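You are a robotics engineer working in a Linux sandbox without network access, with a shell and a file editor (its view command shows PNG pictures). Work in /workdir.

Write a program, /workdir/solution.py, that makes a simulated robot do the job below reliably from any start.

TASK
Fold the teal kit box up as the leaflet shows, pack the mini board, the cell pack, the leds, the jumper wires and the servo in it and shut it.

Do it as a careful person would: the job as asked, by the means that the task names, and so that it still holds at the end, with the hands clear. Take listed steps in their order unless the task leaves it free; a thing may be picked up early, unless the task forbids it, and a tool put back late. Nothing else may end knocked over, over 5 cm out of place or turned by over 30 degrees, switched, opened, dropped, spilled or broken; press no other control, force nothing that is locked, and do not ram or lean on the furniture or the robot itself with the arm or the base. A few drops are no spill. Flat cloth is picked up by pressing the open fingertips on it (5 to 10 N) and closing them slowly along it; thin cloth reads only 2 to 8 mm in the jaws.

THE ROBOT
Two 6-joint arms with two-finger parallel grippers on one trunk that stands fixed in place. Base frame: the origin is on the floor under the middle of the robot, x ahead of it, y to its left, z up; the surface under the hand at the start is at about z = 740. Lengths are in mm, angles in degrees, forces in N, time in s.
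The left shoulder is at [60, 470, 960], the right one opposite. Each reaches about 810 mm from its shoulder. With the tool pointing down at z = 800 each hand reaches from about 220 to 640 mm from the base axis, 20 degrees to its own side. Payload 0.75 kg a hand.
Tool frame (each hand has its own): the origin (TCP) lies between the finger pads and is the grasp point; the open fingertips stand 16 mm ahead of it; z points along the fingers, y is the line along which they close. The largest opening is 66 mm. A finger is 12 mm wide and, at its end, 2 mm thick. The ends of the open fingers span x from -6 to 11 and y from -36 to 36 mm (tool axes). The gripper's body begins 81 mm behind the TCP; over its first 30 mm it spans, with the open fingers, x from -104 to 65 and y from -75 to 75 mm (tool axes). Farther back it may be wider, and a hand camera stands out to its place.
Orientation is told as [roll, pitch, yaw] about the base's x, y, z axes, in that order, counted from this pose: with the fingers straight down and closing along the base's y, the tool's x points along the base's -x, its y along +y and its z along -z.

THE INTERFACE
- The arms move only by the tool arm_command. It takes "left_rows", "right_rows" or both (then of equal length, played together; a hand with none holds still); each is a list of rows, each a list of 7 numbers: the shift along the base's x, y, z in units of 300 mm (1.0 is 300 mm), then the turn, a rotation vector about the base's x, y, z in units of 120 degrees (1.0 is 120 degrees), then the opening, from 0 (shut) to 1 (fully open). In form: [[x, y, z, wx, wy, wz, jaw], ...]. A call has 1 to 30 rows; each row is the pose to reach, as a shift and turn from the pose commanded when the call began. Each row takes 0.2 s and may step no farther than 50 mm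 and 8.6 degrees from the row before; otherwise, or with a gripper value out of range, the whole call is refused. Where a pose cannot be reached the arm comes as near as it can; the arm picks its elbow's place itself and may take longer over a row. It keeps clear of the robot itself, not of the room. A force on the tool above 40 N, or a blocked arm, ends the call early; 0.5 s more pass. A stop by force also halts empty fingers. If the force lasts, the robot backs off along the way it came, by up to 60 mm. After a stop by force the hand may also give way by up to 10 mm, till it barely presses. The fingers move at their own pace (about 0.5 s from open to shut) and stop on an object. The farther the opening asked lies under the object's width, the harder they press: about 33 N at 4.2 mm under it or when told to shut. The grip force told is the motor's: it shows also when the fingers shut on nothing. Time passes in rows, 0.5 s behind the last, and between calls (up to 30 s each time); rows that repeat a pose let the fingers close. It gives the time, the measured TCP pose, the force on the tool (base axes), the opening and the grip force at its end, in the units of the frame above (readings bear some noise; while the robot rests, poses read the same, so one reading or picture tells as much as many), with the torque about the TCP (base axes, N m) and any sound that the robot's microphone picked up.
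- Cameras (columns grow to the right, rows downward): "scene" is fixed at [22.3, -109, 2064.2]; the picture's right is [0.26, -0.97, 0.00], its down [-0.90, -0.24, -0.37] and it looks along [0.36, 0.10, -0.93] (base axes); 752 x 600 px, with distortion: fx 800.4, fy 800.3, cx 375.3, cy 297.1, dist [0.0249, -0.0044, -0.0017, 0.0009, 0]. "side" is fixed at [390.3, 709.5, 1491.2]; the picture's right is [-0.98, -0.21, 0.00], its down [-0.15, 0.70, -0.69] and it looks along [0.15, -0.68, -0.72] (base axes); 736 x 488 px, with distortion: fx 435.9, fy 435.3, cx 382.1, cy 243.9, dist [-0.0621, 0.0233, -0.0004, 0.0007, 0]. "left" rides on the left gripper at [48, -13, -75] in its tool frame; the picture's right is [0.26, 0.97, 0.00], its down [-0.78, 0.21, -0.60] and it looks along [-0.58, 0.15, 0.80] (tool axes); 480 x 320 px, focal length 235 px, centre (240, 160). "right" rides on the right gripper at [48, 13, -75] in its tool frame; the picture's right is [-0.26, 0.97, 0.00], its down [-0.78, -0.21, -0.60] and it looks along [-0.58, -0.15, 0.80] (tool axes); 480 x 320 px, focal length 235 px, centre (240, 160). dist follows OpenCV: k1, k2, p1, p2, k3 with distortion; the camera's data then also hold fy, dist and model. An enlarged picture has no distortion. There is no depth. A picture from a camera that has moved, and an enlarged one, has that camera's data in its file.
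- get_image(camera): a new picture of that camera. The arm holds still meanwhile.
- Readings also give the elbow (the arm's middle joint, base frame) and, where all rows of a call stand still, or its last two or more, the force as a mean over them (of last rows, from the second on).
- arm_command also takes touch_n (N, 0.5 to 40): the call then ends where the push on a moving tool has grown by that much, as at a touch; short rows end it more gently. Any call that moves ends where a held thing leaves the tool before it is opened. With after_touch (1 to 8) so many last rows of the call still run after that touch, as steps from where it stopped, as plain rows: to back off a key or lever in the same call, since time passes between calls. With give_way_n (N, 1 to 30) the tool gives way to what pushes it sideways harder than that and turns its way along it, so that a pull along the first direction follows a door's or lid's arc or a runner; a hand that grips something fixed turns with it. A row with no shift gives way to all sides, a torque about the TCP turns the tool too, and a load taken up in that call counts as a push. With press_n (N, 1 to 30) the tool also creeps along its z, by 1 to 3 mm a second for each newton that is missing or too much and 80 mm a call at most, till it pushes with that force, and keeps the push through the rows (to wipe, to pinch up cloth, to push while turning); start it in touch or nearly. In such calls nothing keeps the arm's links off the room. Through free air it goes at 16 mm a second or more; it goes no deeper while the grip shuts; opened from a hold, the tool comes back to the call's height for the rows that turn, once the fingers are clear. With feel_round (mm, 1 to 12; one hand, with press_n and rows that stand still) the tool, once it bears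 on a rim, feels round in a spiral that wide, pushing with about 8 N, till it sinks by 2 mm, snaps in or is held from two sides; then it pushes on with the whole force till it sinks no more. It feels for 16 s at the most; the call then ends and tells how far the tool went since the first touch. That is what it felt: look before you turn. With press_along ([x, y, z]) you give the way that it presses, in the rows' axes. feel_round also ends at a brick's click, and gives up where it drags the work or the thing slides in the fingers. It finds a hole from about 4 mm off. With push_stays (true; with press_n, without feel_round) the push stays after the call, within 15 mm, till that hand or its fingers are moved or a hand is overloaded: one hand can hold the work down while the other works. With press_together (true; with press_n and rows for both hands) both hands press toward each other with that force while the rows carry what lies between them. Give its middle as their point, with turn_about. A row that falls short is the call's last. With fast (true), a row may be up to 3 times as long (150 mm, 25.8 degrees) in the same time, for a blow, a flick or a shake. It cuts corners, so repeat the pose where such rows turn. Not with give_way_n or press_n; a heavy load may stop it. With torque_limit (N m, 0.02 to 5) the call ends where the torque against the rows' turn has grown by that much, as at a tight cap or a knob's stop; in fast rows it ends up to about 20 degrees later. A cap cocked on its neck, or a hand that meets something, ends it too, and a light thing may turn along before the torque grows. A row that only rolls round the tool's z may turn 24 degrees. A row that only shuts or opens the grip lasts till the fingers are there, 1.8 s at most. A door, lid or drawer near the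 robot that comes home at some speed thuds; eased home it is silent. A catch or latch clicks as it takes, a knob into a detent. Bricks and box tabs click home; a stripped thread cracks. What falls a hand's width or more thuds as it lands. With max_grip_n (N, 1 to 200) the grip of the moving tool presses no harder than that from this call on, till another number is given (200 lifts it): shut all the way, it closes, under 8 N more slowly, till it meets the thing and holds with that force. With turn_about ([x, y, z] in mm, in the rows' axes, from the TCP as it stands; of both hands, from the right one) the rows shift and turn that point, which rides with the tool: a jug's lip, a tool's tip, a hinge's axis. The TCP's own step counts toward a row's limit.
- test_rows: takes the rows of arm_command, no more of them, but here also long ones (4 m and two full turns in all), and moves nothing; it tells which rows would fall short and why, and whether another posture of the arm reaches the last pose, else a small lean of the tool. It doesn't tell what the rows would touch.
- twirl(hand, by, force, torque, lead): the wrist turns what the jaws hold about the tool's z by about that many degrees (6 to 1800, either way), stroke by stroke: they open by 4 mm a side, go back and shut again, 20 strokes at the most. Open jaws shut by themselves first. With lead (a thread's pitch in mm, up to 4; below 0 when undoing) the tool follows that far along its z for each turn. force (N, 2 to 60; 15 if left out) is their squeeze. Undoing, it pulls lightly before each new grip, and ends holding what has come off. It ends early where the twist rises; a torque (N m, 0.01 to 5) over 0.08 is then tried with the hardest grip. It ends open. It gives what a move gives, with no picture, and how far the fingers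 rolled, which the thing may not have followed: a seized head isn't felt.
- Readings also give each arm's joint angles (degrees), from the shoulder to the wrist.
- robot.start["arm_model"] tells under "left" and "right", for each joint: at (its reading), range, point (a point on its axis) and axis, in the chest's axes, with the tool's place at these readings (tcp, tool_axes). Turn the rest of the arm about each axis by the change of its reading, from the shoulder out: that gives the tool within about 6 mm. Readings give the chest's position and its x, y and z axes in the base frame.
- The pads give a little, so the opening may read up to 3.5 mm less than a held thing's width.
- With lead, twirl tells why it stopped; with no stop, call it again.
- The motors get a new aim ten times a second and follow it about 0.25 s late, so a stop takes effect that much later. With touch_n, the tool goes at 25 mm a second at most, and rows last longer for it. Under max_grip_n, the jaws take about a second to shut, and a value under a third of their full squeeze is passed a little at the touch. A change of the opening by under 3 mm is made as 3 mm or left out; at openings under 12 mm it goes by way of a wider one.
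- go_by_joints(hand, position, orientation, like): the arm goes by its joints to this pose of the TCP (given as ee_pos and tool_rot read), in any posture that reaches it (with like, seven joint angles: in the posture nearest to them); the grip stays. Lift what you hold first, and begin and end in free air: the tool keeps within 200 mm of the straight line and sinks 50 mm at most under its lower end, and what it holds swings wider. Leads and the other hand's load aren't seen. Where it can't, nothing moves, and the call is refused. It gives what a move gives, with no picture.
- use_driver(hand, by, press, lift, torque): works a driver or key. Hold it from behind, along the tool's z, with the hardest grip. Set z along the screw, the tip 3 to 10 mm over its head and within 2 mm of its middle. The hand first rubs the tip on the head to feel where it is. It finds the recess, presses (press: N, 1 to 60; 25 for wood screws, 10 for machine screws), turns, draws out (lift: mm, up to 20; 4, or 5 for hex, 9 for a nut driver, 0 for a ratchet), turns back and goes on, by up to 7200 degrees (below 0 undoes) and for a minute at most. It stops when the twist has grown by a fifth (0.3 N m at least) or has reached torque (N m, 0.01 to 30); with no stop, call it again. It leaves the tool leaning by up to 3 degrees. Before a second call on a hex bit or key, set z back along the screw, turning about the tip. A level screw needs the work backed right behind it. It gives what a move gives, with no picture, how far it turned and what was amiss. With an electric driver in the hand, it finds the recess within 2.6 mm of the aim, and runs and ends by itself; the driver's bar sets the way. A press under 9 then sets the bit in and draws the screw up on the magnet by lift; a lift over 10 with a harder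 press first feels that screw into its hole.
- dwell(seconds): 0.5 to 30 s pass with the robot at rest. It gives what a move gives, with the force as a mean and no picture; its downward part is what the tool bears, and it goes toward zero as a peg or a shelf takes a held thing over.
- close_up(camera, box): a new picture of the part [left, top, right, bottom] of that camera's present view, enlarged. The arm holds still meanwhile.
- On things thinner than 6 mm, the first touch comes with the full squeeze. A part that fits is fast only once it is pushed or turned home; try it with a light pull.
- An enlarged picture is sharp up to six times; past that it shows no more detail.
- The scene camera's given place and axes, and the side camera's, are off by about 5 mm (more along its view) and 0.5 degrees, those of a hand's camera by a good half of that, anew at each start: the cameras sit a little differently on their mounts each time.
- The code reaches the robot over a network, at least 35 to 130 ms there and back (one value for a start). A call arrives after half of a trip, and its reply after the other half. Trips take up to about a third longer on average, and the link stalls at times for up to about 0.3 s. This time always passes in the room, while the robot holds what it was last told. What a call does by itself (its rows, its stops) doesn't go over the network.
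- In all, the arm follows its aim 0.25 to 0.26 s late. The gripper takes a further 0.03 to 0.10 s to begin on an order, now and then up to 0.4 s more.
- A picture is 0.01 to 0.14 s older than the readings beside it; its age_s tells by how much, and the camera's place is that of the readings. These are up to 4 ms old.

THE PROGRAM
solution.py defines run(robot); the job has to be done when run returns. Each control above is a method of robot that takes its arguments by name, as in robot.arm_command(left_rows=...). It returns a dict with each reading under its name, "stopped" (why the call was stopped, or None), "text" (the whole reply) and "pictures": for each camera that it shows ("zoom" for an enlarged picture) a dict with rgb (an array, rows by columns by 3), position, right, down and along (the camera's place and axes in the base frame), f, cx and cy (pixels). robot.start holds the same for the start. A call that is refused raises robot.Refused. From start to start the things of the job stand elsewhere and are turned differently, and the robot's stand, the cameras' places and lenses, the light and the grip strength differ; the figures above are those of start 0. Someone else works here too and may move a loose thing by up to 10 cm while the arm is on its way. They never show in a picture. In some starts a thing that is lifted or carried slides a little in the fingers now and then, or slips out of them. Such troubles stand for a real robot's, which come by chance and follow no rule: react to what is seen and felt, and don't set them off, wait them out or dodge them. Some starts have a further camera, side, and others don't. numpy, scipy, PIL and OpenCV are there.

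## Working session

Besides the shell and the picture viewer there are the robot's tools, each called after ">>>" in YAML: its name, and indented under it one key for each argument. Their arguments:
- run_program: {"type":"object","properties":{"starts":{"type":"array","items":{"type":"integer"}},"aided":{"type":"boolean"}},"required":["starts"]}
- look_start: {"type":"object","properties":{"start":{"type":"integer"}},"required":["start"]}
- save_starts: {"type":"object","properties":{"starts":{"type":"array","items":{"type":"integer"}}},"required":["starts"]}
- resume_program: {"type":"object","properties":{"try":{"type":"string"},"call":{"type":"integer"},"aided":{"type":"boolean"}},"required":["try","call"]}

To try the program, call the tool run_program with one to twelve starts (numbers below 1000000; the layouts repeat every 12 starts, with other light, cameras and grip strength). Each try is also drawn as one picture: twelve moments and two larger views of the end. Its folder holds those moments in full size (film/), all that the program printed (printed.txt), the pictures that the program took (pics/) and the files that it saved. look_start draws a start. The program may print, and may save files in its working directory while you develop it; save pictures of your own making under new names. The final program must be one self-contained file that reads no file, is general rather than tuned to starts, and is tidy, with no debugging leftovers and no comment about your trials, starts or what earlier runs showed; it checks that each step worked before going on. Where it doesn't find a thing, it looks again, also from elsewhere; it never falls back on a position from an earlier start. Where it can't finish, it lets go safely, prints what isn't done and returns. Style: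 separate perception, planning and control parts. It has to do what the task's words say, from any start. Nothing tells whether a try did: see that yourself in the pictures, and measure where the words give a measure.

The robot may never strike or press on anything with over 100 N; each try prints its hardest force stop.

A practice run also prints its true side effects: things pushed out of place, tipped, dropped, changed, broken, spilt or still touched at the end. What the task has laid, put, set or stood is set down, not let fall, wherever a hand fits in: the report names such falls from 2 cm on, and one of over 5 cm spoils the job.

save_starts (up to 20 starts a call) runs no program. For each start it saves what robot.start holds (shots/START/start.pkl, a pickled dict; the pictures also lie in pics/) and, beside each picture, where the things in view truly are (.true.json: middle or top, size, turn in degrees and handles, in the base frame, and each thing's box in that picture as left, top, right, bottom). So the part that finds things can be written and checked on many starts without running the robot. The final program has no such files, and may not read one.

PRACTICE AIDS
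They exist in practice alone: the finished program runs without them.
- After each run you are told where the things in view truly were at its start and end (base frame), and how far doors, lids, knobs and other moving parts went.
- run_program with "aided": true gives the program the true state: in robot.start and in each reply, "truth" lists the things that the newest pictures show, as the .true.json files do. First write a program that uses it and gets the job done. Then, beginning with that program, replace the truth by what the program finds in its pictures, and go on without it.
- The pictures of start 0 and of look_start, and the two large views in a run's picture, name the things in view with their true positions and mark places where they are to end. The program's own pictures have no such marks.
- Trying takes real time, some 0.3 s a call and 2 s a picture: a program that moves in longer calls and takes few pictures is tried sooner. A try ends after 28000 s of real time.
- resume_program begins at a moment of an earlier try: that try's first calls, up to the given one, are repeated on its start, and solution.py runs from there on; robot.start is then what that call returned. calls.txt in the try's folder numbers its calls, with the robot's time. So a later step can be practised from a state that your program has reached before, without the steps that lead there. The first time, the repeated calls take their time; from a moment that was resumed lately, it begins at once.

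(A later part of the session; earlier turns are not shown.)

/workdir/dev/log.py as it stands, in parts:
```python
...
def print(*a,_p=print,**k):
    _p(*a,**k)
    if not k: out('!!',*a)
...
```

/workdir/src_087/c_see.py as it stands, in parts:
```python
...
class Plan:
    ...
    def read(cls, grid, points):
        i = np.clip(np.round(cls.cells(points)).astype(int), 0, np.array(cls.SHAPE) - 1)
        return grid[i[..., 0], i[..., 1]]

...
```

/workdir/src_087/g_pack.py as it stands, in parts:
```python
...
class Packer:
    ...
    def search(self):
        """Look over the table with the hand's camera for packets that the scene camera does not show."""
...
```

```bash
cd /workdir && sed -n 282,394p runs/087_start397/log.txt | cut -c1-200; grep -c "click" runs/087_start*/log.txt
```

```text
== 346 crease the wall's top (sim 497 real 259)
  347 press:24 L -2,-104,128 e -2,-1,-2 F -5,8,1 | 
  348 look [399.6  21.8] 3.8 q0.93 err [0.5 0.1 0.8] 
  349 press:28 L -0,-104,20 e -0,-1,2 F -5,7,2 | 
  350 press:29 L -1,-105,4 e -1,-2,-1 F 0,4,22 | 
  351 look [399.6  21.4] 3.7 q0.88 err [ 0.5 -0.3  0.8] 
  352 lift_edge:113 R -4,-175,17 e -4,1,0 F 0,0,3 | box(393,13,1 y3 t0) 
  353 lift_edge:114 R -4,-176,8 e -4,0,1 F -1,-2,16 | 
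  354 lift_edge:120 R -1,-170,7 e -1,-1,1 F -7,-10,11 | 
  355 lift_edge:122 L -1,-105,4 e -1,-2,-1 F -5,14,26 R -0,-168,8 e 1,2,0 F -3,-10,5 | 
  356 lift_edge:127 R -0,-148,54 e 0,-8,-5 F -3,-13,5 | IW=15 WT=35 
  357 lift_edge:130 L -0,-105,4 e -0,-2,-1 F -3,6,22 R -1,-176,41 e -1,-2,-4 F 5,3,-3 | IW=-1 WT=12 
  358 crease_wall_top:277 R 0,-196,82 e 0,-1,-3 F 5,1,-3 | IW=1 WT=48 
  359 crease_wall_top:278 L -1,-62,54 e -0,-0,-4 F 5,-7,-3 | 
  360 clear_view:108 L -1,-61,164 e -1,1,-6 F -0,0,-4 | 
  362 clear_view:108 R 0,-197,168 e 0,-2,-2 F 1,0,-3 | 
364 look [400.1  20.6] 3.8 q0.92 err [ 1.  -0.1  0.8] WT=49 IW=-0
== 366 fold the front wall (sim 531 real 276)
  367 press:24 L -0,43,97 e -0,1,-3 F -4,5,1 | 
  368 look [400.1  20.7] 3.8 q0.93 err [1.  0.  0.8] 
  369 press:28 L -1,42,15 e -1,0,-1 F 1,0,1 | 
  370 press:29 L 0,41,4 e 0,-1,1 F 1,2,26 | 
  371 look [401.3  19.7] 3.8 q0.93 err [ 1.2 -0.   0.8] 
  372 fold_front:308 R -4,-187,72 e -4,-1,-5 F -4,-1,2 | 
  373 fold_front:316 R 1,-154,129 e 1,-2,-3 F 6,3,-2 | FW=39 
  374 fold_front:318 R -3,-137,69 e -3,4,-0 F -4,-3,2 | FW=45 WT=51 
  375 fold_front:321 R -3,-110,72 e -3,3,-1 F -5,-4,2 | FW=60 WT=57 
  376 fold_front:321 R -2,-87,69 e -2,2,-2 F -4,-4,2 | IW=2 FW=72 WT=62 
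  377 fold_front:327 R -2,-63,62 e -2,2,-1 F -4,-6,4 w57.1 | FW=88 ffe=90 
  378 fold_front:327 R -2,-59,51 e -2,1,-2 F -5,-8,6 | NW=88 nfe=94 IW=6 FW=90 WT=81 
  379 fold_front:327 R -2,-59,43 e -1,0,-1 F -3,-6,4 | box(394,11,0 y3 t0) NW=90 IW=11 WT=95 
  381 fold_front:327 R -1,-62,33 e -0,-1,-1 F -4,-6,7 | nfe=92 IW=30 WT=98  STOP:stopped in row 2 (right hand): the held thing left the tool;
  383 fold_front:327 R 1,-66,22 e 1,1,-1 F 2,-2,4 | nfe=91 IW=55  STOP:stopped in row 2 (right hand): the held thing left the tool;
  385 pinch_inner_wall:343 R 2,-69,20 e 1,-2,0 F -4,-11,1 | IW=65 WT=95  STOP:stopped in row 3 (right hand): the held thing left the tool;
  386 pinch_inner_wall:343 R 2,-72,22 e 2,4,1 F 7,5,-3 w20.3 | IW=81 FW=89 WT=85 
  387 pinch_inner_wall:343 R 1,-74,22 e 1,2,1 F 5,2,-2 w15.1 | NW=88 IW=96 WT=75 
  388 pinch_inner_wall:343 R 2,-74,23 e 2,2,2 F 5,-1,-2 w14.6 | 
  389 pinch_inner_wall:343 R 1,-73,23 e 1,2,2 F 5,-1,-2 w14.6 | 
  390 pinch_inner_wall:343 R 1,-74,24 e 1,4,2 F -3,-7,2 w14.7 | 
  391 pinch_inner_wall:343 R 1,-76,18 e 1,-1,-1 F -2,-1,3 | 
  392 pinch_inner_wall:343 R 1,-77,18 e 1,1,-1 F 3,6,-0 w8.5 | IW=110 WT=70 
  393 fold_front:330 R 1,-76,82 e 1,-0,-3 F 1,1,-4 | 
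  394 press_wall_top:349 R 0,-78,63 e 0,-0,2 F -3,1,29 | 
  395 press_wall_top:351 R 1,-77,82 e 1,1,-3 F -0,1,-3 | 
  396 press_wall_top:349 R -46,-77,63 e -1,1,2 F 0,0,28 | IW=108 
  397 press_wall_top:351 R -47,-77,81 e -2,1,-4 F -0,0,-3 | 
  398 press_wall_top:349 R 45,-79,62 e -0,-1,1 F -6,-4,26 | 
  399 press_wall_top:351 R 44,-79,81 e -1,-1,-4 F -0,1,-3 | 
  400 clear_view:108 L -1,41,5 e -0,-1,1 F -2,5,5 | 
  401 clear_view:108 L -1,42,164 e -0,1,-6 F -0,0,-2 | 
  403 clear_view:108 R 46,-78,167 e 1,-0,-3 F 0,1,-2 | 
405 look [402.1  19.2] 3.8 q0.94 err [1.  0.5 0.9] NW=88 FAR=91 FW=90 WT=90(70) IW=90(108)
== 407 seat the tabs (sim 601 real 308)
  408 press:24 L -2,42,99 e -2,-0,-1 F -4,5,0 | 
  409 look [402.   19.2] 3.8 q0.97 err [0.9 0.5 0.9] WT=90(70) IW=90(108)
  410 press:28 L -2,42,14 e -2,-0,-2 F -0,1,2 | 
  411 press:29 L -1,40,4 e -1,-2,0 F -2,3,26 | 
  412 look [402.6  18.4] 3.9 q0.97 err [1.5 0.7 0.9] WT=90(70) IW=90(108)
  413 fold_front:308 R -3,-186,75 e -3,-0,-2 F -2,-1,3 | 
  414 fold_front:323 R -3,-70,68 e -3,6,0 F -1,1,-3 | 
  415 fold_front:327 R -2,-63,60 e -2,2,-2 F 0,-3,-3 | 
  416 fold_front:327 R -3,-60,48 e -3,0,-5 F -5,-6,4 | IW=64 WT=55 
  417 fold_front:327 R -4,-61,38 e -3,-2,-6 F -4,-7,3 | NW=87 IW=66 FW=86 WT=57 
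  418 fold_front:327 R -4,-62,28 e -4,-1,-6 F -3,-6,2 w42.8 | IW=73 WT=64 
  419 fold_front:327 R -2,-68,19 e -2,-1,-4 F -4,-7,3 | IW=85 FW=88 WT=72 
  421 pinch_inner_wall:343 R 0,-68,18 e -0,-1,-2 F -2,-8,3 | box(396,10,0 y3 t0) NW=88 FW=90 WT=74  STOP:stopped in row 3 (right hand): the held thing left the tool;
  422 pinch_inner_wall:343 R 1,-75,18 e 1,1,-3 F 6,4,-5 w14.0 | IW=105 WT=70 
  423 pinch_inner_wall:343 R 1,-77,18 e 1,-1,-3 F 6,0,-4 w8.6 | IW=111 
  424 pinch_inner_wall:343 R 0,-77,18 e 0,-1,-4 F 7,-0,-4 w9.1 | 
  425 pinch_inner_wall:343 R 0,-76,18 e 0,-1,-3 F 7,1,-6 w10.4 | 
  426 pinch_inner_wall:343 R -2,-78,19 e -2,0,-3 F -3,-8,-2 w8.5 | IW=109 
  427 pinch_inner_wall:343 R -1,-76,15 e -1,-1,-4 F 0,2,-0 | 
  428 pinch_inner_wall:343 R -1,-78,14 e -1,-0,-5 F 4,6,-4 w8.5 | WT=71 
  429 fold_front:330 R -1,-76,82 e -1,-0,-3 F -0,-0,-5 | WT=70 
  430 press_wall_top:349 R 1,-76,63 e 1,2,2 F -1,1,32 | 
  431 press_wall_top:351 R -0,-76,81 e -0,2,-4 F -1,1,-3 | 
  432 press_wall_top:349 R -46,-76,63 e -1,2,2 F -2,-1,32 | 
  433 press_wall_top:351 R -46,-75,81 e -1,3,-4 F 0,-0,-3 | 
  434 press_wall_top:349 R 46,-77,63 e 1,1,2 F -3,-2,32 | 
  435 press_wall_top:351 R 46,-78,81 e 1,0,-4 F -1,0,-2 | 
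  436 clear_view:108 L -1,39,5 e 0,-1,1 F -5,5,7 | box(395,8,0 y3 t0) 
  437 clear_view:108 L -1,41,164 e 0,1,-6 F -1,-0,-4 | 
  439 clear_view:108 R 47,-77,166 e 2,1,-4 F 2,3,-2 | 
441 look [402.3  16.7] 3.2 q0.93 err [1.2 1.  0.2] NW=88 FAR=91 FW=90 WT=90(70) IW=90(108)
== 443 seat the tabs (sim 663 real 336)
  444 press:24 L 0,41,97 e 0,-1,-3 F -4,6,2 | 
  445 look [402.2  16.9] 3.2 q0.96 err [1.1 1.2 0.2] WT=90(70) IW=90(108)
  446 press:28 L -1,42,16 e -1,0,0 F 2,-1,2 | 
  447 press:29 L -0,41,4 e -0,-1,1 F -2,3,25 | 
  448 look [402.7  16.2] 3.2 q0.97 err [1.6 0.5 0.2] WT=90(70) IW=90(108)
  449 fold_front:308 R -4,-185,74 e -4,1,-3 F -3,-2,2 | 
  450 fold_front:323 R -4,-70,67 e -4,7,-0 F -0,-1,-3 | 
  451 fold_front:327 R -2,-63,59 e -2,2,-3 F -0,-3,-4 | 
  452 fold_front:327 R -3,-61,49 e -2,-1,-4 F -4,-6,2 | 
  453 fold_front:327 R -7,-59,37 e -6,0,-7 F -4,-6,1 | 
  454 fold_front:327 R -5,-62,28 e -4,-0,-6 F -3,-6,2 | 
  455 fold_front:327 R -4,-67,19 e -4,0,-4 F -4,-6,2 | 
  456 pinch_inner_wall:343 R -2,-70,16 e -2,-3,-4 F -6,-12,1 | 
  457 pinch_inner_wall:343 R -2,-78,16 e -2,-2,-4 F 4,3,1 w9.2 | 
  458 pinch_inner_wall:343 R -2,-77,17 e -2,-2,-4 F 7,2,0 w8.7 | 
  459 pinch_inner_wall:343 R -2,-77,17 e -2,-1,-4 F 6,0,-1 w9.2 | 
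  460 pinch_inner_wall:343 R -1,-76,18 e -1,-1,-4 F 6,1,-0 w10.1 | 
  461 pinch_inner_wall:343 R -3,-78,17 e -3,0,-4 F -5,-9,-2 w8.5 | IW=108 WT=73 
  462 pinch_inner_wall:343 R -1,-76,13 e -1,-1,-6 F 0,1,1 | IW=105 WT=74 
  463 pinch_inner_wall:343 R -0,-79,13 e -0,-1,-6 F 5,8,-7 w8.6 | WT=76 
  464 fold_front:330 R -1,-76,81 e -1,-0,-4 F 2,1,-4 | IW=103 
  465 press_wall_top:349 R -1,-78,61 e -1,0,-0 F -1,-0,32 | IW=89 WT=91  heard:click, click
  466 press_wall_top:351 R -0,-80,81 e -0,-2,-4 F -0,1,-2 | 
  467 clear_view:108 L -1,40,5 e 0,-0,1 F -1,4,8 | box(395,6,0 y2 t0) 
  468 clear_view:108 L -2,43,167 e -1,2,-3 F 0,0,-4 | 
  470 clear_view:108 R 1,-80,166 e 1,-2,-4 F 1,1,-3 | 
472 look [402.8  14.6] 2.8 q0.94 err [1.7 0.9 0.8] NW=89 FAR=91 FW=90 WT=90 IW=90(88)
== 474 move the box for the near wing (sim 710 real 359)
runs/087_start392/log.txt:1
runs/087_start393/log.txt:1
runs/087_start394/log.txt:1
runs/087_start395/log.txt:1
runs/087_start396/log.txt:1
runs/087_start397/log.txt:1
runs/087_start398/log.txt:1
runs/087_start399/log.txt:1
runs/087_start400/log.txt:1
runs/087_start401/log.txt:1
runs/087_start402/log.txt:1
runs/087_start403/log.txt:1
```

```bash
cd /workdir && cat src/f_fold.py
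```

```text
# ======================================================================== folding

PUSHES = ((9.5, 11), (8, 9.5))      # newtons on a flap's edge, in a first and in a second attempt


class Folder:
    """The hand movements that fold and shut the box. One hand holds it down while the other works."""

    def __init__(self, rig, eyes):
        self.rig, self.eyes = rig, eyes

    @property
    def box(self):
        return self.eyes.box

    def expect(self, folds):
        self.eyes.box = self.box.folded(folds)

    def press(self, hand, u, v, tilt, force, height, level=0.0, look=True):
        """Set the shut fingertips on the card and press. tilt: the lean toward u and v, and the closing azimuth."""
        arm = self.rig.arms[hand]
        (u, v, _), R = plan_press(arm, self.box, np.array([u, v, level]), tilt, height)
        self.rig.travel(hand, arm.nearest(self.box.at(u, v, height), R), R, 0, height)
        if look:
            self.eyes.see_unmoved()
        spot = self.box.at(u, v, level + low_corner(R))
        self.rig.move(**{hand: Aim(spot + 14 * Z)})
        self.rig.move(speed=30, **{hand: [Aim(spot + 1.5 * Z), Aim(force=-force * Z)]})

    def hold(self, *where, **how):
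        """Press the box down, and make sure that it has stayed in its place."""
        self.press(*where, **how)
        self.eyes.see_unmoved()

    def work(self, hand, aims, speed=90, weight=16):
        """Move one hand, while the other, which holds the box, takes up its push."""
        aims = [Aim(force=0).after(aim) if aim.force is None else aim for aim in aims]
        counter = [Aim(force=aim.force * [-0.7, -0.7, 0] - weight * Z) for aim in aims]
        self.rig.move(speed=speed, **{hand: aims, OTHER[hand]: counter})

    def profile(self, v, z, tilt, jaw, push=0.0, lift=0.0, finger=1, forward=0.0):
        """An aim in the box's middle plane, for the finger on the +v (1) or the -v (-1) side.

        The hand leans toward +v by tilt, and exerts push along +v and lift upward.
        """
        R = lean(self.box, forward, tilt, 90)
        return Aim(self.box.at(0, v, z) - finger * R[:, 1] * jaw / 2, R, jaw, self.box.dir(0, push, lift))

    # ---------------------------------------------------------------- moving the box

    def touch(self, hand, path=()):
        """Press lightly on the hand's own end of the blank; gives the joints and the fingertips' true height."""
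        box, arm = self.box, self.rig.arms[hand]
        if hand == "left":
            self.press(hand, 0, 200, (-6, 12, 90), 7, 100)
        else:       # in the middle of a flat panel, since a fingertip sticks in a crease
            tilt, bends = (-6, -18, 45), {-174: max(box["front wall"], box["wall top"]), -111: box["front wall"]}
            v = next((v for v, bend in bends.items() if bend < 12
                      and all(spares_platform(arm, f.at(0, v, 4), lean(f, *tilt)) for f in (box, *path))), 0)
            self.press(hand, 0, v, tilt, 7, 100)
        return arm.q.copy(), TABLE + CARD + low_corner(arm.R) + 0.5

    def drag(self, path):
        """Slide the blank through some frames under the fingertips of both hands."""
        rig = self.rig
        for hand in HANDS:
            self.touch(hand, path)
        self.eyes.see_unmoved()
        for frame in path + path[-1:] * 2:
            if self.box.is_near(frame, 4, 1.5):
                continue
            goals = {h: frame.at(self.box.local(arm.tip)) for h, arm in rig.arms.items()}
            turned = frame.R @ self.box.R.T
            for arm in rig.arms.values():
                arm.adopt()
            rig.move(speed=60, **{h: [Aim(force=unit(goals[h] - arm.tip + 1e-6) * 4.5 - 7 * Z),
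                                      arm.eased(goals[h], turned @ arm.R)] for h, arm in rig.arms.items()})
            for _ in range(2):
                short = {h: (goals[h] - arm.tip) * [1, 1, 0] for h, arm in rig.arms.items()}
                if max(map(np.linalg.norm, short.values())) > 2:
                    rig.move(speed=60, **{h: Aim(arm.aim.tip + 1.2 * short[h]) for h, arm in rig.arms.items()})
            self.eyes.box = self.box.put(frame)
            self.eyes.look()
        for arm in rig.arms.values():
            arm.adopt()
        rig.move(**{h: [Aim(force=0), Aim(arm.tip + 90 * Z)] for h, arm in rig.arms.items()})

    def tow(self, path):
        """Slide the finished tray through some frames by its front wall."""
        rig, arm = self.rig, self.rig.right
        grip = np.array([0, -78, 44])
        R = least_lean(arm, lambda a: lean(self.box, -a, 0, 90), [f.at(grip) for f in [self.box] + path], 6, 20)
        rig.travel("right", self.box.at(grip) - 50 * R[:, 2], R, 40, 110)
        self.eyes.see_unmoved()
        start = self.box
        rig.move(speed=60, hold=3, right=[Aim(start.at(grip)), Aim(jaw=0, force=-Z)])
        rig.move(speed=60, hold=2, right=[Aim(f.at(grip), f.R @ start.R.T @ R) for f in path])
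        self.eyes.box = start.put(path[-1])
        rig.move(hold=2, right=Aim(jaw=36, force=0))
        rig.back_off("right", 50)

    # ---------------------------------------------------------------- flaps

    def lift_edge(self, hand, edge, inward, width, R, push, peak, stiffness):
        """Raise a flap that lies flat: one fingertip pushes on its edge and takes it up by friction.

        The flap then keeps a slant, so that a finger gets under it. Gives whether the finger kept its hold.
        """
        rig, arm = self.rig, self.rig.arms[hand]
        to_middle = R[:, 1] * np.sign(R[:, 1] @ inward) * OPENING / 2 + low_corner(R) * Z
        outside, down = edge - 7 * inward + to_middle, Z
        rig.travel(hand, outside + 10 * Z, R, OPENING, 80)
        rig.move(speed=30, **{hand: Aim(outside - Z, force=-2 * Z)})
        if Plan.read(self.eyes.table.inside, edge) < 8 or (arm.tip - outside)[2] < -4:      # over the table's edge
            down, level = 0 * Z, outside[2] - 3
            rig.move(speed=30, **{hand: Aim(outside - 3 * Z, force=0)})
        else:
            level = arm.tip[2] - 1.5
        rig.move(speed=30, **{hand: Aim(np.r_[outside[:2], level] + 7 * inward, force=5 * inward - down)})
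        arm.adopt()
        rig.move(**{hand: Aim(force=push * inward - down), OTHER[hand]: Aim(force=-0.7 * push * inward - 18 * Z)})
        start, path = arm.tip, []
        for a in np.linspace(0, peak, 11)[1:]:
            along, normal = inward * cos(a) - Z * sin(a), inward * sin(a) + Z * cos(a)
            path.append(Aim(start + width * (inward - along), force=push * along + min(a, 20) * stiffness * normal))
        rig.move(**{hand: path})
        held = (arm.tip - arm.aim.tip) @ inward < 12 and (arm.tip - arm.aim.tip) @ along < 4.5
        height = max(20, 0.8 * (arm.tip - to_middle - edge)[2])
        rig.move(**{hand: [Aim(arm.aim.tip - 8 * inward, force=0), Aim(edge - 5 * inward + height * Z + to_middle)],
                    OTHER[hand]: Aim(force=-14 * Z)})
        return held

    def fold_over(self, hand, hinge, inward, width, R, top, forces, firm=0):
        """Take a slanting flap over to the angle top, far past upright, since it springs back by half.

        It goes there with rising forces, and is then pressed until the hand feels at least the force firm.
        """
        rig, arm = self.rig, self.rig.arms[hand]
        y, lift = R[:, 1] * np.sign(R[:, 1] @ inward), low_corner(R) * Z

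        def aim(a, force):
            inset, jaw = np.interp(a, [16, 90, 120], [13, 15, 10]), np.interp(a, [50, 100, 140], [66, 40, 30])
            if a <= 90:
                point = hinge - inward * (1.5 + width * cos(a)) + Z * (width * sin(a) - inset)
                push = inward + 0.3 * cos(a) * Z
            else:
                push = inward * sin(a) + Z * cos(a)
                point = hinge + (width - inset) * (Z * sin(a) - inward * cos(a)) - 1.5 * push
            return Aim(point + y * jaw / 2 + lift, jaw=jaw, force=force * push)

        def felt():
            p = arm.tip - y * arm.aim.jaw / 2 - lift - hinge
            return np.degrees(np.arctan2(p[2], -p @ inward) + np.arcsin(1.5 / np.hypot(p[2], p @ inward)))

        outside = hinge - inward * (width + 6) + y * OPENING / 2 + lift
        rig.move(**{hand: [Aim(outside + 28 * Z, R), Aim(outside), Aim(outside + 6 * inward, force=3 * inward)]})
        self.work(hand, [aim(a, max(3.5, 0.044 * a + 0.8)) for a in np.linspace(16, 138, 14)], 130, 14)
        angle, before = 138, 0
        with contextlib.suppress(Trouble):      # a stop by force means that the flap lies on the card
            for force in forces:
                if felt() > top - 6 or top - 12 < felt() < before + 1 or np.linalg.norm(arm.force) > 33:
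                    break
                angle, before = min(max(felt(), 128) + 10, top), felt()
                self.work(hand, [aim(angle, force)], 130, 14)
            for _ in range(4):
                if np.linalg.norm(arm.force) < firm:
                    angle += 3
                    self.work(hand, [aim(angle, np.linalg.norm(arm.aim.force) + 1.5)], 130, 14)
        self.work(hand, [aim(a, max(0, (a - 90) * 0.1)) for a in np.linspace(angle - 10, 80, 8)], 130, 14)
        rig.rise(hand, 85)

    def fold_wall(self, s, attempt):
        """Fold up a side wall: s is -1 for the near one and 1 for the far one."""
        hand, name = "left" if s > 0 else "right", f"{SIDE[s]} wall"
        arm, holder, outward = self.rig.arms[hand], OTHER[hand], 5 if s > 0 else 11

        def axes(more):
            return lambda a: lean(self.box, (outward + more) * s, a * s, ACROSS[hand])

        flat = self.box[name] < 25
        if flat:
            self.hold(holder, -32 * s, 46 * s, (0, -32 * s, -90 * s), 18, 85)
            box = self.box
            R = least_lean(arm, axes(0), [box.at(124 * s, 58 * s, 0), box.at(112 * s, 58 * s, 35)])
            for push in PUSHES[attempt % 2]:
                if self.lift_edge(hand, box.at(149.5 * s, 58 * s, 0), box.dir(-s, 0, 0), 58, R, push, 40, 0.27):
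                    break
            self.expect({name: 16, **{f"{SIDE[s]} {end} ear": 0 for end in END.values()}})
        self.hold(holder, -50 * s, -32 * s, (-6 * s, -22 * s, ACROSS[hand]), 16, 30 if flat else 85, look=not flat)
        box = self.box
        R = least_lean(arm, axes(2), [box.at(u * s, 45 * s, z) for u, z in ((124, 0), (124, 40), (40, 45))], 16)
        if not flat:
            self.rig.travel(hand, box.at(124 * s, 45 * s, 75), R, OPENING, 100)
        self.fold_over(hand, box.at(WALL_U * s, 45 * s, 1.5), box.dir(-s, 0, 0), 58, R, 163,
                       (11, 14, 17, 20, 23, 26), 30.5 + min(attempt, 3))
        self.expect({name: 87, **{f"{SIDE[s]} {end} ear": -38 for end in END.values()}})

    def fold_wing(self, s, attempt):
        """Fold up a wing of the lid with the left hand."""
        name, arm, outward = f"{SIDE[s]} wing", self.rig.left, 6 if s > 0 else 9

        def axes(more):
            return lambda a: lean(self.box, (outward + more) * s, a, 180)

        self.hold("right", -45 * s, 206, (0, -35, 180 + 90 * s), 18, 85)
        box = self.box
        if box[name] < 25:
            R = least_lean(arm, axes(0), [box.at(112 * s, 218, 0), box.at(100 * s, 218, 35)])
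            for push in PUSHES[attempt % 2]:
                if self.lift_edge("left", box.at(136.8 * s, 218, 0), box.dir(-s, 0, 0), FLAP_WIDTH, R, push, 44, 0.27):
                    break
        R = least_lean(arm, axes(2), [box.at(u * s, 218, z) for u, z in ((112, 0), (112, 40), (40, 45))], 16, 6)
        if box[name] >= 25:
            self.rig.travel("left", box.at(112 * s, 245, 65), R, OPENING, 100)
        self.fold_over("left", box.at(LID_U * s, 245, 1.5), box.dir(-s, 0, 0), FLAP_WIDTH, R,
                       175, (6, 7, 8, 10, 12, 15), 13.5 + min(attempt, 3))
        self.expect({name: 88})

    def fold_ear(self, s, f):
        """Turn an ear in: s tells the side, f the end (-1 front, 1 back)."""
        hand, name = "left" if f > 0 else "right", f"{SIDE[s]} {END[f]} ear"
        rig, arm = self.rig, self.rig.arms[hand]
        self.hold(OTHER[hand], 0, -40 * f, (0, -24 * f, ACROSS[hand]), 16, 100)
        box, slant = self.box, cos(self.box[f"{SIDE[s]} wall"])
        extremes = ((110, 125, 10), (110, 125, 70), (20, 55, 10), (95, 40, 28), (90, 45, 70))
        R = least_lean(arm, lambda a: lean(box, 0, a * f, ACROSS[hand]),
                       [box.at(s * u, f * v, z) for u, v, z in extremes], 20)
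        y = R[:, 1] * np.sign(R[:, 1] @ box.dir(s, 0, 0))

        def aim(a, radius, z, gap, jaw, finger, force=0.0):
            """The outer (1) or inner (-1) finger, a gap behind the ear that stands at the angle a."""
            along, normal = box.dir(-s * sin(a), f * cos(a), 0), box.dir(-s * cos(a), -f * sin(a), 0)
            point = box.at(s * (WALL_U + z * slant), f * EAR_V, z) + radius * along - gap * normal
            return Aim(point - finger * y * (jaw / 2 + 1), R, jaw, force * normal)

        above = aim(42, 42, 28, 16, OPENING, -1).tip - 42 * R[:, 2]
        if box[name] < 35:
            rig.travel(hand, aim(0, 34, 12, 52, OPENING, 1).tip, R, OPENING, 70)
            rig.move(speed=80, **{hand: [
                *(aim(a, 46, 12, np.interp(a, [0, 90], [0, 8]), np.interp(a, [60, 100], [66, 20]), 1, 2 + 0.012 * a)
                  for a in range(-30, 106, 15)),
                *(aim(a, 46, 12, 10, 20, 1) for a in (90, 70, 50)),
                Aim(aim(50, 46, 12, 14, 20, 1).tip - 58 * R[:, 2]), Aim(above, jaw=OPENING)]})
        else:
            rig.travel(hand, above, R, OPENING, 80)
        rig.move(speed=80, **{hand: [Aim(above + 42 * R[:, 2])] + [aim(a, 42, 28, 9, OPENING, -1, 0.06 * (a - 56))
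                                                                   for a in range(60, 121, 15)]})

        def beside_wall(gap, dv=0, dz=0):
            return box.at(s * (WALL_U + 28 * slant - gap), f * (EAR_V - 34 + dv), 28 + dz)

        rig.move(speed=40, hold=2, **{hand: [Aim(beside_wall(10), jaw=44, force=0), Aim(beside_wall(4), jaw=12)]})
        rig.move(speed=80, **{hand: [Aim(beside_wall(16), jaw=56), Aim(beside_wall(16, 20, 46)),
                                     Aim(beside_wall(12, 70, 50))]})
        self.expect({name: 88})

    # ---------------------------------------------------------------- the front wall

    def front(self, v, z, tilt, jaw, push=0.0, lift=0.0):
        """An aim for the right hand's outer finger at the front wall; the hand leans outward by tilt."""
        return self.profile(v, z, -tilt, jaw, push, lift, -1, -14 * np.clip(1 - tilt / 35, 0, 1))

    def crease_wall_top(self, attempt):
        """Bend the inner wall up on the wall's top, while the front wall is held flat."""
        self.hold("left", 0, -103, (0, 38, 180), 16, 130)
        box = self.box
        for push in PUSHES[attempt % 2]:
            if self.lift_edge("right", box.at(0, -INNER_END, 0), box.dir(0, 1, 0), 60, lean(box, 0, -12, 90),
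                              push - 0.5, 58, 0.2):
                break
        path = [(-222, 40, 35, 0), (-212, 4.5, 35, 0), (-196, 4.5, 35, 0, 3)]
        for a in range(15, 121, 15):
            draw = min(a / 15 - 1, 3)       # drawing the flap outward makes the lower of its two creases give
            path.append((-142 - 47 * cos(a) - 2 * sin(a), 4 + 47 * sin(a) - 2 * cos(a), 35, 0,
                         3 * sin(a) - draw * cos(a), 3 * cos(a) + draw * sin(a)))
        self.work("right", [self.front(*p) for p in path + [(-150, 70, 35, 0), (-195, 85, 45, 0)]], weight=20)
        self.rig.back_off("left", 70)
        self.expect({"wall top": 50})

    def square_walls(self, sides, attempt):
        """Nudge side walls upright, so that the inner wall goes down between them."""
        self.hold("left", 0, 42, (0, 24, 180), 16, 100)
        box = self.box
        R = lean(box, -10, -20, 180)
        for s in sides:
            def beside(gap, dv=0, dz=0):
                return box.at(s * (WALL_U - OPENING / 2 + gap), -35 + dv, 44 + dz)

            wide = 14 + WALL_WIDTH * cos(box[f"{SIDE[s]} wall"])
            self.rig.travel("right", beside(wide, -10, 45), R, OPENING, 100)
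            self.rig.move(right=Aim(beside(wide)))
            self.rig.move(speed=40, right=Aim(beside(-2), force=box.dir(-(2 + min(attempt, 2)) * s, 0, 0)))
            self.rig.move(right=[Aim(beside(14), force=0), Aim(beside(14, -10, 56))])
            self.expect({f"{SIDE[s]} wall": 88})

    def fold_front(self, attempt):
        """Raise the front wall, roll the inner wall over the ears, and press its tabs into their slots."""
        def on_wall(a, radius):
            return -WALL_V - radius * cos(a) - 2.5 * sin(a), 1.5 + radius * sin(a) - 2.5 * cos(a)

        def astride(inner, outer, *force):
            dv, dz = np.subtract(inner, outer)
            return self.front(*outer, np.degrees(np.arctan2(dz, dv)), np.hypot(dv, dz), *force)

        self.hold("left", 0, 42, (0, 24, 180), 16, 100)
        start = self.front(-205, 50, 55, 66)
        self.rig.travel("right", start.tip, start.R, OPENING, 130)
        if self.box["front wall"] < 80:
            self.rig.clicks = 0
        if self.box["wall top"] + self.box["inner wall"] < 75:
            path = [(-185, 14, 55, 66), (-165, 6, 55, 66), (-138, 6, 55, 66, 3)]
            path += [(*on_wall(a, 57), 55, 66, 3, 2 * cos(a)) for a in (10, 20, 30)]
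            path += [(*on_wall(a, 55), 94 - a, 66, 4 * sin(a), 2 * cos(a)) for a in (45, 60, 75, 88)]
            path += [(*on_wall(75, 57), 12, 66), (-112, 112, 12, 66), (-165, 125, 30, 30)]
            self.work("right", [self.front(*p) for p in path])
            self.expect({"front wall": 45, "wall top": 50})
            self.work("right", [astride((-150, 130), (-180, 105)), astride((-150, 90), (-180, 62)),
                                astride((-123, 87), (-160, 52), 2)])
            for step in (((-93, 93), (-133, 53), 2, -1), ((-69, 91), (-109, 51), 2, -1)):
                self.work("right", [astride(*step)])
        else:       # the inner wall is bent over already, so only the front wall is there to push on
            self.work("right", [self.front(-160, 18, 60, 66)]
                      + [self.front(*on_wall(a, 40), 58, 66, 3 * sin(a), 2 * cos(a)) for a in (25, 45, 60, 75)])
        for step in (((-46, 83), (-84, 42), 4, -1), ((-38, 66), (-82, 40), 4, -3), ((-37, 52), (-82, 36), 3, -4),
                     ((-41, 38), (-82, 30), 2, -4), ((-52, 24), (-82, 22), 2, -3)):
            self.work("right", [astride(*step)])
        self.expect({"front wall": 90, "wall top": 90, "inner wall": 90})
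        home = any(self.pinch_inner_wall(roll) for roll in (8, 8, 10, 12, 14))
        self.work("right", [self.front(-88, 22, 0, 24), self.front(-88, 85, 0, 24)])
        if not home:
            raise Trouble("the inner wall does not get to its slots")
        for u in (0, -45, 45):
            if self.rig.clicks < 2 or u == 0:
                self.press_wall_top(u, 16 + 3 * min(attempt, 2))

    def pinch_inner_wall(self, roll):
        """Pinch the inner wall against the front wall, rolling the hand to lift its tabs; whether it lies close."""
        for pinch in ([(-80, 21, 3 - roll, 26, 4)] * 2, [(-79, 21, 3 - roll, 12, 4), (-79, 21, 3 - roll, 7, 4)],
                      [(-79, 21, 0, 7, 6)], [(-79, 21, roll - 3, 7, 8)], [(-79, 21, roll, 7, 8)],
                      [(-81, 22, 3, 5, 4), (-81, 22, -2, 5, 4)], [(-86, 22, 0, 22), (-86, 19, 0, 22)],
                      [(-81, 19, 0, 6)] * 3):
            self.work("right", [self.front(*p) for p in pinch])
        return self.rig.right.width < 10.5

    def press_wall_top(self, u, force):
        """Press the wall's top level, with the fingertips' ends across it."""
        over, top = self.box.at(u, -78, 85), self.box.at(u, -78, WALL_TOP)
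        self.rig.move(speed=60, hold=2, right=[Aim(over, lean(self.box, -12, 0, 0), 0), Aim(top + 2 * Z),
                                               Aim(top, force=-force * Z)])
        self.rig.move(right=[Aim(force=0), Aim(over)])

    # ---------------------------------------------------------------- the lid

    def crease_tuck(self, attempt):
        self.hold("right", 0, 215, (0, -35, 270), 16, 90)
        box = self.box
        for push in PUSHES[attempt % 2]:
            if self.lift_edge("left", box.at(0, TUCK_V + FLAP_WIDTH, 0), box.dir(0, -1, 0), FLAP_WIDTH,
                              lean(box, 0, 12, 90), push, 50, 0.27):
                break
        path = [(362, 40, 35, 0), (352, 4.5, 35, 0), (337, 4.5, 35, 0, -3)]
        path += [(TUCK_V + 38 * cos(a) + 3.5 * sin(a), 1.5 + 38 * sin(a) - 2 * cos(a), 35, 0, -4 * sin(a), 4 * cos(a))
                 for a in range(15, 106, 15)]
        self.work("left", [self.profile(*p) for p in path + [(315, 45, 35, 0), (360, 60, 45, 0)]])
        self.rig.back_off("right", 70)
        self.expect({"tuck": 50})

    def fold_back_wall(self):
        """Take the back wall upright by the lid; it then springs part of the way back."""
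        def on_lid(a, radius):
            return WALL_V + radius * cos(a) + 2.5 * sin(a), 1.5 + radius * sin(a) - 2.5 * cos(a)

        self.hold("right", 0, 0, (0, -24, 0), 16, 110)
        start = self.profile(355, 50, 55, 66)
        self.rig.travel("left", start.tip, start.R, OPENING, 130)
        path = [(335, 9, 55, 66), (304, 9, 55, 66), *((*on_lid(a, 219), 55, 66, 0, 1) for a in (6, 12, 20, 32)),
                (*on_lid(18, 225), 55, 66), (310, 6.5, 55, 66), (275, 6.5, 55, 66),
                *((*on_lid(a, 192), 55, 66, -1, 1) for a in (10, 20, 30, 42, 55)),
                *((*on_lid(a, 197), 48, 66, -1) for a in (68, 80, 98)), (*on_lid(75, 197), 50, 66),
                *((*on_lid(a, radius), 55, 66) for a, radius in ((55, 195), (35, 200), (30, 290)))]
        self.work("left", [self.profile(*p) for p in path])
        self.expect({"back wall": 31, "lid": 0})

    def shut_lid(self):
        """Bring the lid over with the left hand, guide the tuck in with the right, and press the lid home."""
        rig = self.rig

        def on_lid(back, lid, radius, gap=2.0):
            """A point (v, z) behind the lid, with the back wall and the lid at these folds."""
            a = back + lid
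            return np.array([WALL_V + WALL_WIDTH * cos(back) + radius * cos(a) + gap * sin(a),
                             1.5 + WALL_WIDTH * sin(back) + radius * sin(a) - gap * cos(a)])

        def behind(point, tilt, *force):
            """The shut fingers at a point, leaning no more than keeps the gripper off the table."""
            steepest = np.degrees(np.arccos(max((22 - point[1]) / 116, -1))) - 39
            return self.profile(*point, min(tilt, steepest), 0, *force)

        def straddle(lid, weight):
            """One finger on the lid, the other behind the back wall, so that the box cannot slide away."""
            point = on_lid(90, lid, 55)
            return self.profile(*point, np.degrees(np.arccos((85 - point[0]) / 65)), 65, -1, -weight, -1)

        def at_tuck(lid, slope, radius, force):
            along, normal = np.array([-sin(slope), cos(slope)]), np.array([-cos(slope), -sin(slope)])
            point = on_lid(90, lid, LID_LENGTH, 0) + radius * along - 2 * normal
            return Aim(self.box.at(0, *point), force=self.box.dir(0, *(force * normal)))

        def tuck_in(push):
            """Bend the tuck under and lower the lid. Gives whether it sank, and did not land on the front wall."""
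            rig.move(speed=60, left=straddle(62, 3), right=self.profile(-135, 110, -20, 0))
            overbend = ((-130, 88, -18, 0), (-100, 82, -18, 0, 1), (-80, 74, -20, 0, 3), (-60, 72, -28, 0, 5),
                        (-42, 73, -40, 0, 6), (-42, 73, -40, 0, 6), (-70, 74, -40, 0), (-125, 82, -40, 0),
                        (-125, 120, -40, 0))
            rig.move(speed=70, right=[self.profile(*p) for p in overbend])      # so that it springs back less
            rig.move(speed=60, hold=1, right=[at_tuck(63, slope, 39, share * push)
                                              for slope, share in ((110, 0), (135, 0.15), (155, 0.6), (172, 1))])
            for lid, slope, radius in ((66, 176, 39), (70, 179, 37), (75, 179, 33)):
                rig.move(speed=40, left=straddle(lid, 3), right=at_tuck(lid, slope, radius, push))
            rig.move(right=[Aim(box.at(0, -100, 85), force=0), Aim(box.at(0, -110, 130))])
            rig.move(speed=40, left=straddle(82, 4))
            return rig.left.tip[2] < rig.left.aim.tip[2] + 4

        self.hold("right", 0, -82, (0, -40, 0), 14, 110, level=WALL_TOP - 4)      # across the crease, not along it
        box = self.box
        back, lid = box["back wall"], box["lid"]
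        if lid < 20:
            first = np.maximum(on_lid(back, lid, 125, 30), [0, 25])
            path = [behind(first + [85, 0], 70), behind(first, 70)]
            path += [behind(on_lid(a, lid, 130), np.interp(a, [40, 85], [70, 47]), -1)
                     for a in np.linspace(back, 90, 7)]
            path += [behind(on_lid(90, 5, 100, 3.5), 45, -1), behind(on_lid(90, 15, 70, 3.5), 45, -2),
                     self.profile(*on_lid(90, 35, 55), 42, 30, -3, -1, -1)]
        else:
            path = [behind(np.maximum(on_lid(back, lid, 30, 60), [0, 25]), 45)]
            path += [behind(on_lid(a, min(lid, 45), 30), 45, -3) for a in np.linspace(back, 90, 4)]
        rig.travel("left", path[0].tip, path[0].R, 0, 220)
        rig.move(speed=90, left=path[1:] + [self.profile(*on_lid(90, 48, 55), 40, 64, -3, -3, -1)])
        self.expect({"back wall": 90, "lid": 48})
        rig.right.adopt()
        rig.move(right=[Aim(force=0), Aim(box.at(0, -105, 88)), Aim(box.at(0, -135, 135)),
                        Aim(R=lean(box, 0, -40, 90))])
        try:
            if not any(tuck_in(push) for push in (5, 6.5, 8)):
                raise Trouble("the tuck does not go into the box")
            rig.move(right=[Aim(box.at(0, -55, 120)), Aim(box.at(0, -55, 85))])
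            rig.move(speed=30, hold=1, left=straddle(90, 2), right=[Aim(box.at(0, -60, 63)), Aim(force=-8 * Z)])
        finally:        # a lid that springs open must not catch on the right hand
            rig.back_off("right", 40)
            rig.move(right=Aim(box.at(0, -165, 125)))
            rig.back_off("left", 70)
        self.expect({"back wall": 89, "lid": 92, "tuck": 87})
```

```bash
cd /workdir && cat > dev/tabs.py <<'E'
import glob,re,sys
for R in sorted(glob.glob('/workdir/runs/0[789]*')+glob.glob('/workdir/runs/1*')):
    if R.split('/')[-1][:3]<sys.argv[1]: continue
    try: L=open(R+'/log.txt').read().split('\n')
    except: continue
    st={};o=[];last=''
    for l in L:
        if l.startswith('== ') and ('front wall' in l or 'seat' in l): o.append('|')
        if 'press_wall_top' in l and re.search(r'R -?\d+,-?\d+,(5\d|6\d) ',l):
            m=re.search(r'R (\S+) e (\S+) F (\S+)',l);o.append(f"[{st.get('WT')},{st.get('IW')} {m[1]} F{m[3].split(',')[2]}{' C'*l.count('click')}]")
        if 'pinch_inner' in l and ' w' in l: last=re.search(r'R (\S+)',l)[1]+' '+re.search(r' (w[\d.]+)',l)[1]
        if 'fold_front:3' in l and last: o.append(last);last=''
        if ' look' not in l:
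            for k,v in re.findall(r'(\w+)=(-?\d+)',l): st[k]=int(v)
    if o: print(R[-12:],*o)
E
python3 dev/tabs.py 074 | cut -c1-260
```

```text
074_start301 | 1,-78,18 w8.4 [80,100 -1,-79,59 F23 C C]
074_start308 | -2,-79,15 w8.4 [79,100 -1,-77,62 F24 C C]
074_start309 | -1,-78,16 w8.5 [80,99 -1,-79,59 F27 C C]
074_start314 | -2,-78,15 w8.6 [77,103 -0,-78,62 F28 C C]
074_start317 | -1,-77,17 w8.5 [80,99 0,-78,61 F23 C C]
074_start319 | -2,-77,15 w8.4 [80,99 0,-79,62 F25 C C]
074_start324 | 0,-79,17 w8.7 [79,100 -2,-77,62 F28]
074_start327 | -2,-78,15 w8.4 [78,101 -2,-78,60 F24 C C]
074_start328 | -1,-78,15 w8.7 [80,99 -0,-77,62 F29]
074_start330 | -1,-77,16 w8.4 [77,102 0,-79,58 F22 C C]
074_start334 | -2,-78,15 w8.5 [80,99 -0,-78,61 F27 C C]
074_start335 | 0,-80,16 w8.7 [80,99 0,-78,62 F24 C C]
075_start328 | 0,-77,17 w8.7 [80,98 -0,-78,62 F26]
075_start337 | -2,-80,14 w8.5 [70,109 -0,-79,64 F31] [70,109 -47,-79,64 F32] [70,109 45,-79,64 F29] | -1,-79,14 w8.6 [77,102 -1,-78,61 F28 C C]
075_start339 | -1,-78,17 w8.4 [79,100 0,-78,61 F23 C C]
075_start340 | -1,-79,16 w8.4 [78,101 -1,-77,61 F24 C C]
075_start341 | 1,-79,17 w8.5 [80,100 -1,-78,62 F27 C C]
075_start342 | -1,-79,16 w8.7 [79,100 -1,-78,61 F25 C C]
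075_start343 | -1,-78,15 w8.4 [78,101 0,-77,62 F24 C C]
075_start344 | -1,-79,16 w8.4 [70,109 -1,-78,63 F28] [70,109 -45,-78,64 F29] [70,109 46,-78,64 F26] | -1,-81,13 w8.4 [77,102 -1,-78,62 F30 C C]
075_start345 | -2,-77,18 w9.2 [70,110 -1,-77,63 F28] [70,110 -46,-79,62 F29] [70,110 45,-78,63 F28] | -1,-79,13 w8.6 [77,102 -1,-77,60 F30 C C]
075_start346 | -2,-78,17 w8.6 [78,101 -0,-78,63 F23 C C]
075_start347 | 1,-80,19 w8.5 [79,100 -0,-78,62 F24 C C]
076_start338 | -2,-78,16 w8.6 [80,99 -0,-77,62 F24]
076_start348 | -1,-79,16 w8.4 [80,100 -2,-76,62 F27 C C]
076_start349 | -0,-79,16 w8.5 [80,100 -1,-79,58 F26 C C]
076_start350 | 0,-80,17 w8.6 [81,99 -1,-78,62 F26]
076_start351 | -1,-79,17 w8.5 [80,99 -2,-79,58 F22 C C]
076_start352 | 0,-78,16 w8.6 [80,99 -1,-76,61 F24]
076_start353 | 0,-77,17 w8.6 [80,98 -0,-77,62 F26]
076_start354 | -1,-78,15 w8.8 [80,99 -0,-77,61 F29 C C]
076_start355 | -0,-80,17 w8.5 [80,99 -1,-78,62 F25 C C]
076_start357 | -2,-78,16 w8.3 [80,100 -1,-79,60 F23 C C]
076_start358 | -1,-78,15 w8.5 [78,101 -1,-77,61 F23 C C]
076_start359 | -1,-78,18 w8.4 [79,100 -1,-77,62 F27 C C]
078_start349 | -1,-77,17 w8.5 [78,100 0,-79,58 F22 C C]
078_start359 | 1,-78,17 w8.4 [80,99 1,-77,62 F26 C C]
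078_start360 | 1,-79,17 w8.3 [80,99 0,-79,62 F26 C C]
078_start361 | -0,-79,16 w8.4 [80,99 1,-79,61 F24]
078_start362 | -1,-80,14 w8.7 [80,99 0,-77,62 F24]
078_start363 | -1,-79,16 w8.4 [80,99 -2,-78,58 F20]
078_start364 | 0,-80,17 w8.7 [80,100 1,-77,62 F26]
078_start365 | -0,-78,17 w8.8 [80,101 -1,-79,61 F23]
078_start366 | -1,-79,17 w8.5 [80,100 0,-77,61 F28 C C]
078_start367 | 1,-79,18 w8.4 [80,100 1,-77,62 F25 C C]
078_start368 | -1,-79,15 w8.5 [80,99 -2,-78,61 F25 C C]
078_start369 | -1,-78,16 w8.7 [80,99 -2,-78,62 F27]
079_start360 | 1,-77,17 w8.3 [80,100 1,-78,62 F26 C C]
079_start365 | 0,-77,17 w8.6 [80,99 -1,-78,61 F27]
079_start370 | -2,-79,15 w8.3 [79,100 -0,-77,62 F25 C C]
079_start371 | -0,-80,15 w8.4 [80,99 -1,-77,62 F24 C C]
079_start372 | 0,-77,16 w8.5 [78,101 -0,-77,61 F25 C C]
079_start373 | -0,-78,17 w8.3 [80,101 -2,-79,58 F22 C C]
079_start374 | 0,-79,15 w8.5 [80,99 -0,-77,62 F27]
079_start375 | -1,-76,18 w8.5 [70,110 -1,-79,61 F25] [70,110 -47,-77,61 F29] [70,108 45,-78,62 F24] | 1,-77,15 w8.5 [76,104 -1,-80,59 F26 C C]
079_start376 | 1,-79,16 w8.6 [79,100 0,-78,60 F23 C C]
079_start377 | 0,-79,17 w8.6 [80,99 -0,-78,62 F26]
079_start378 | -1,-78,15 w8.3 [79,100 -1,-78,61 F24 C C]
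079_start379 | 0,-79,16 w8.4 [80,99 -1,-78,61 F24]
080_start380 | 0,-80,17 w8.6 [80,100 -0,-77,61 F22]
080_start381 | 1,-78,18 w8.6 [79,99 -0,-78,60 F26]
080_start382 | -0,-79,17 w8.5 [79,100 -0,-77,61 F25 C C]
080_start383 | | 0,-79,16 w8.6 -2,-80,12 w8.3 [81,97 0,-78,63 F29]
080_start384 | -2,-77,15 w8.5 [77,102 0,-79,60 F25 C C]
080_start385 | -1,-79,17 w8.7 [81,100 -2,-79,60 F24]
080_start386 | -2,-77,17 w8.5 [80,99 -1,-78,60 F23 C C]
080_start387 | -0,-78,17 w8.5 [80,100 -0,-78,62 F24]
080_start388 | 1,-79,15 w8.4 [80,99 0,-77,61 F25 C C]
080_start389 | -0,-78,17 w8.4 [79,100 -1,-78,62 F24 C C]
080_start390 | -1,-78,17 w8.4 [79,100 -1,-78,62 F25 C C]
080_start391 | -2,-80,15 w8.8 [70,110 -1,-78,63 F29] [70,110 -45,-79,63 F29] [70,110 44,-78,64 F29] | -1,-79,14 w8.4 [77,102 -0,-78,61 F30 C C]
82_start1007 | 0,-80,16 w8.4 [80,99 0,-80,61 F24 C C]
087_start392 | -1,-80,16 w8.3 [80,100 -1,-78,61 F24 C C]
087_start393 | -1,-80,16 w8.5 [80,99 0,-77,61 F26 C C]
087_start394 | 2,-80,17 w8.6 [80,99 0,-78,62 F28 C C]
087_start395 | 1,-80,17 w8.6 [78,100 -1,-79,61 F24 C C]
087_start396 | 0,-78,16 w8.4 [78,102 0,-79,62 F27 C C]
087_start397 | 1,-77,18 w8.5 [70,110 0,-78,63 F29] [70,110 -46,-77,63 F28] [70,108 45,-79,62 F26] | -1,-78,14 w8.5 [70,109 1,-76,63 F32] [70,109 -46,-76,63 F32] [70,109 46,-77,63 F32] | -0,-79,13 w8.6 [76,103 -1,-78,61 F32 C C]
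087_start398 | 0,-78,16 w8.4 [80,99 -0,-78,60 F24]
087_start399 | -0,-78,17 w8.7 [79,100 -1,-78,61 F25 C C]
087_start400 | 0,-79,15 w8.6 [80,99 -0,-78,61 F26]
087_start401 | -1,-80,14 w8.6 [80,99 0,-78,61 F24 C C]
087_start402 | -1,-79,15 w8.9 [78,101 -1,-77,61 F25 C C]
087_start403 | -2,-79,18 w8.6 [76,104 -1,-78,59 F22 C C]
```

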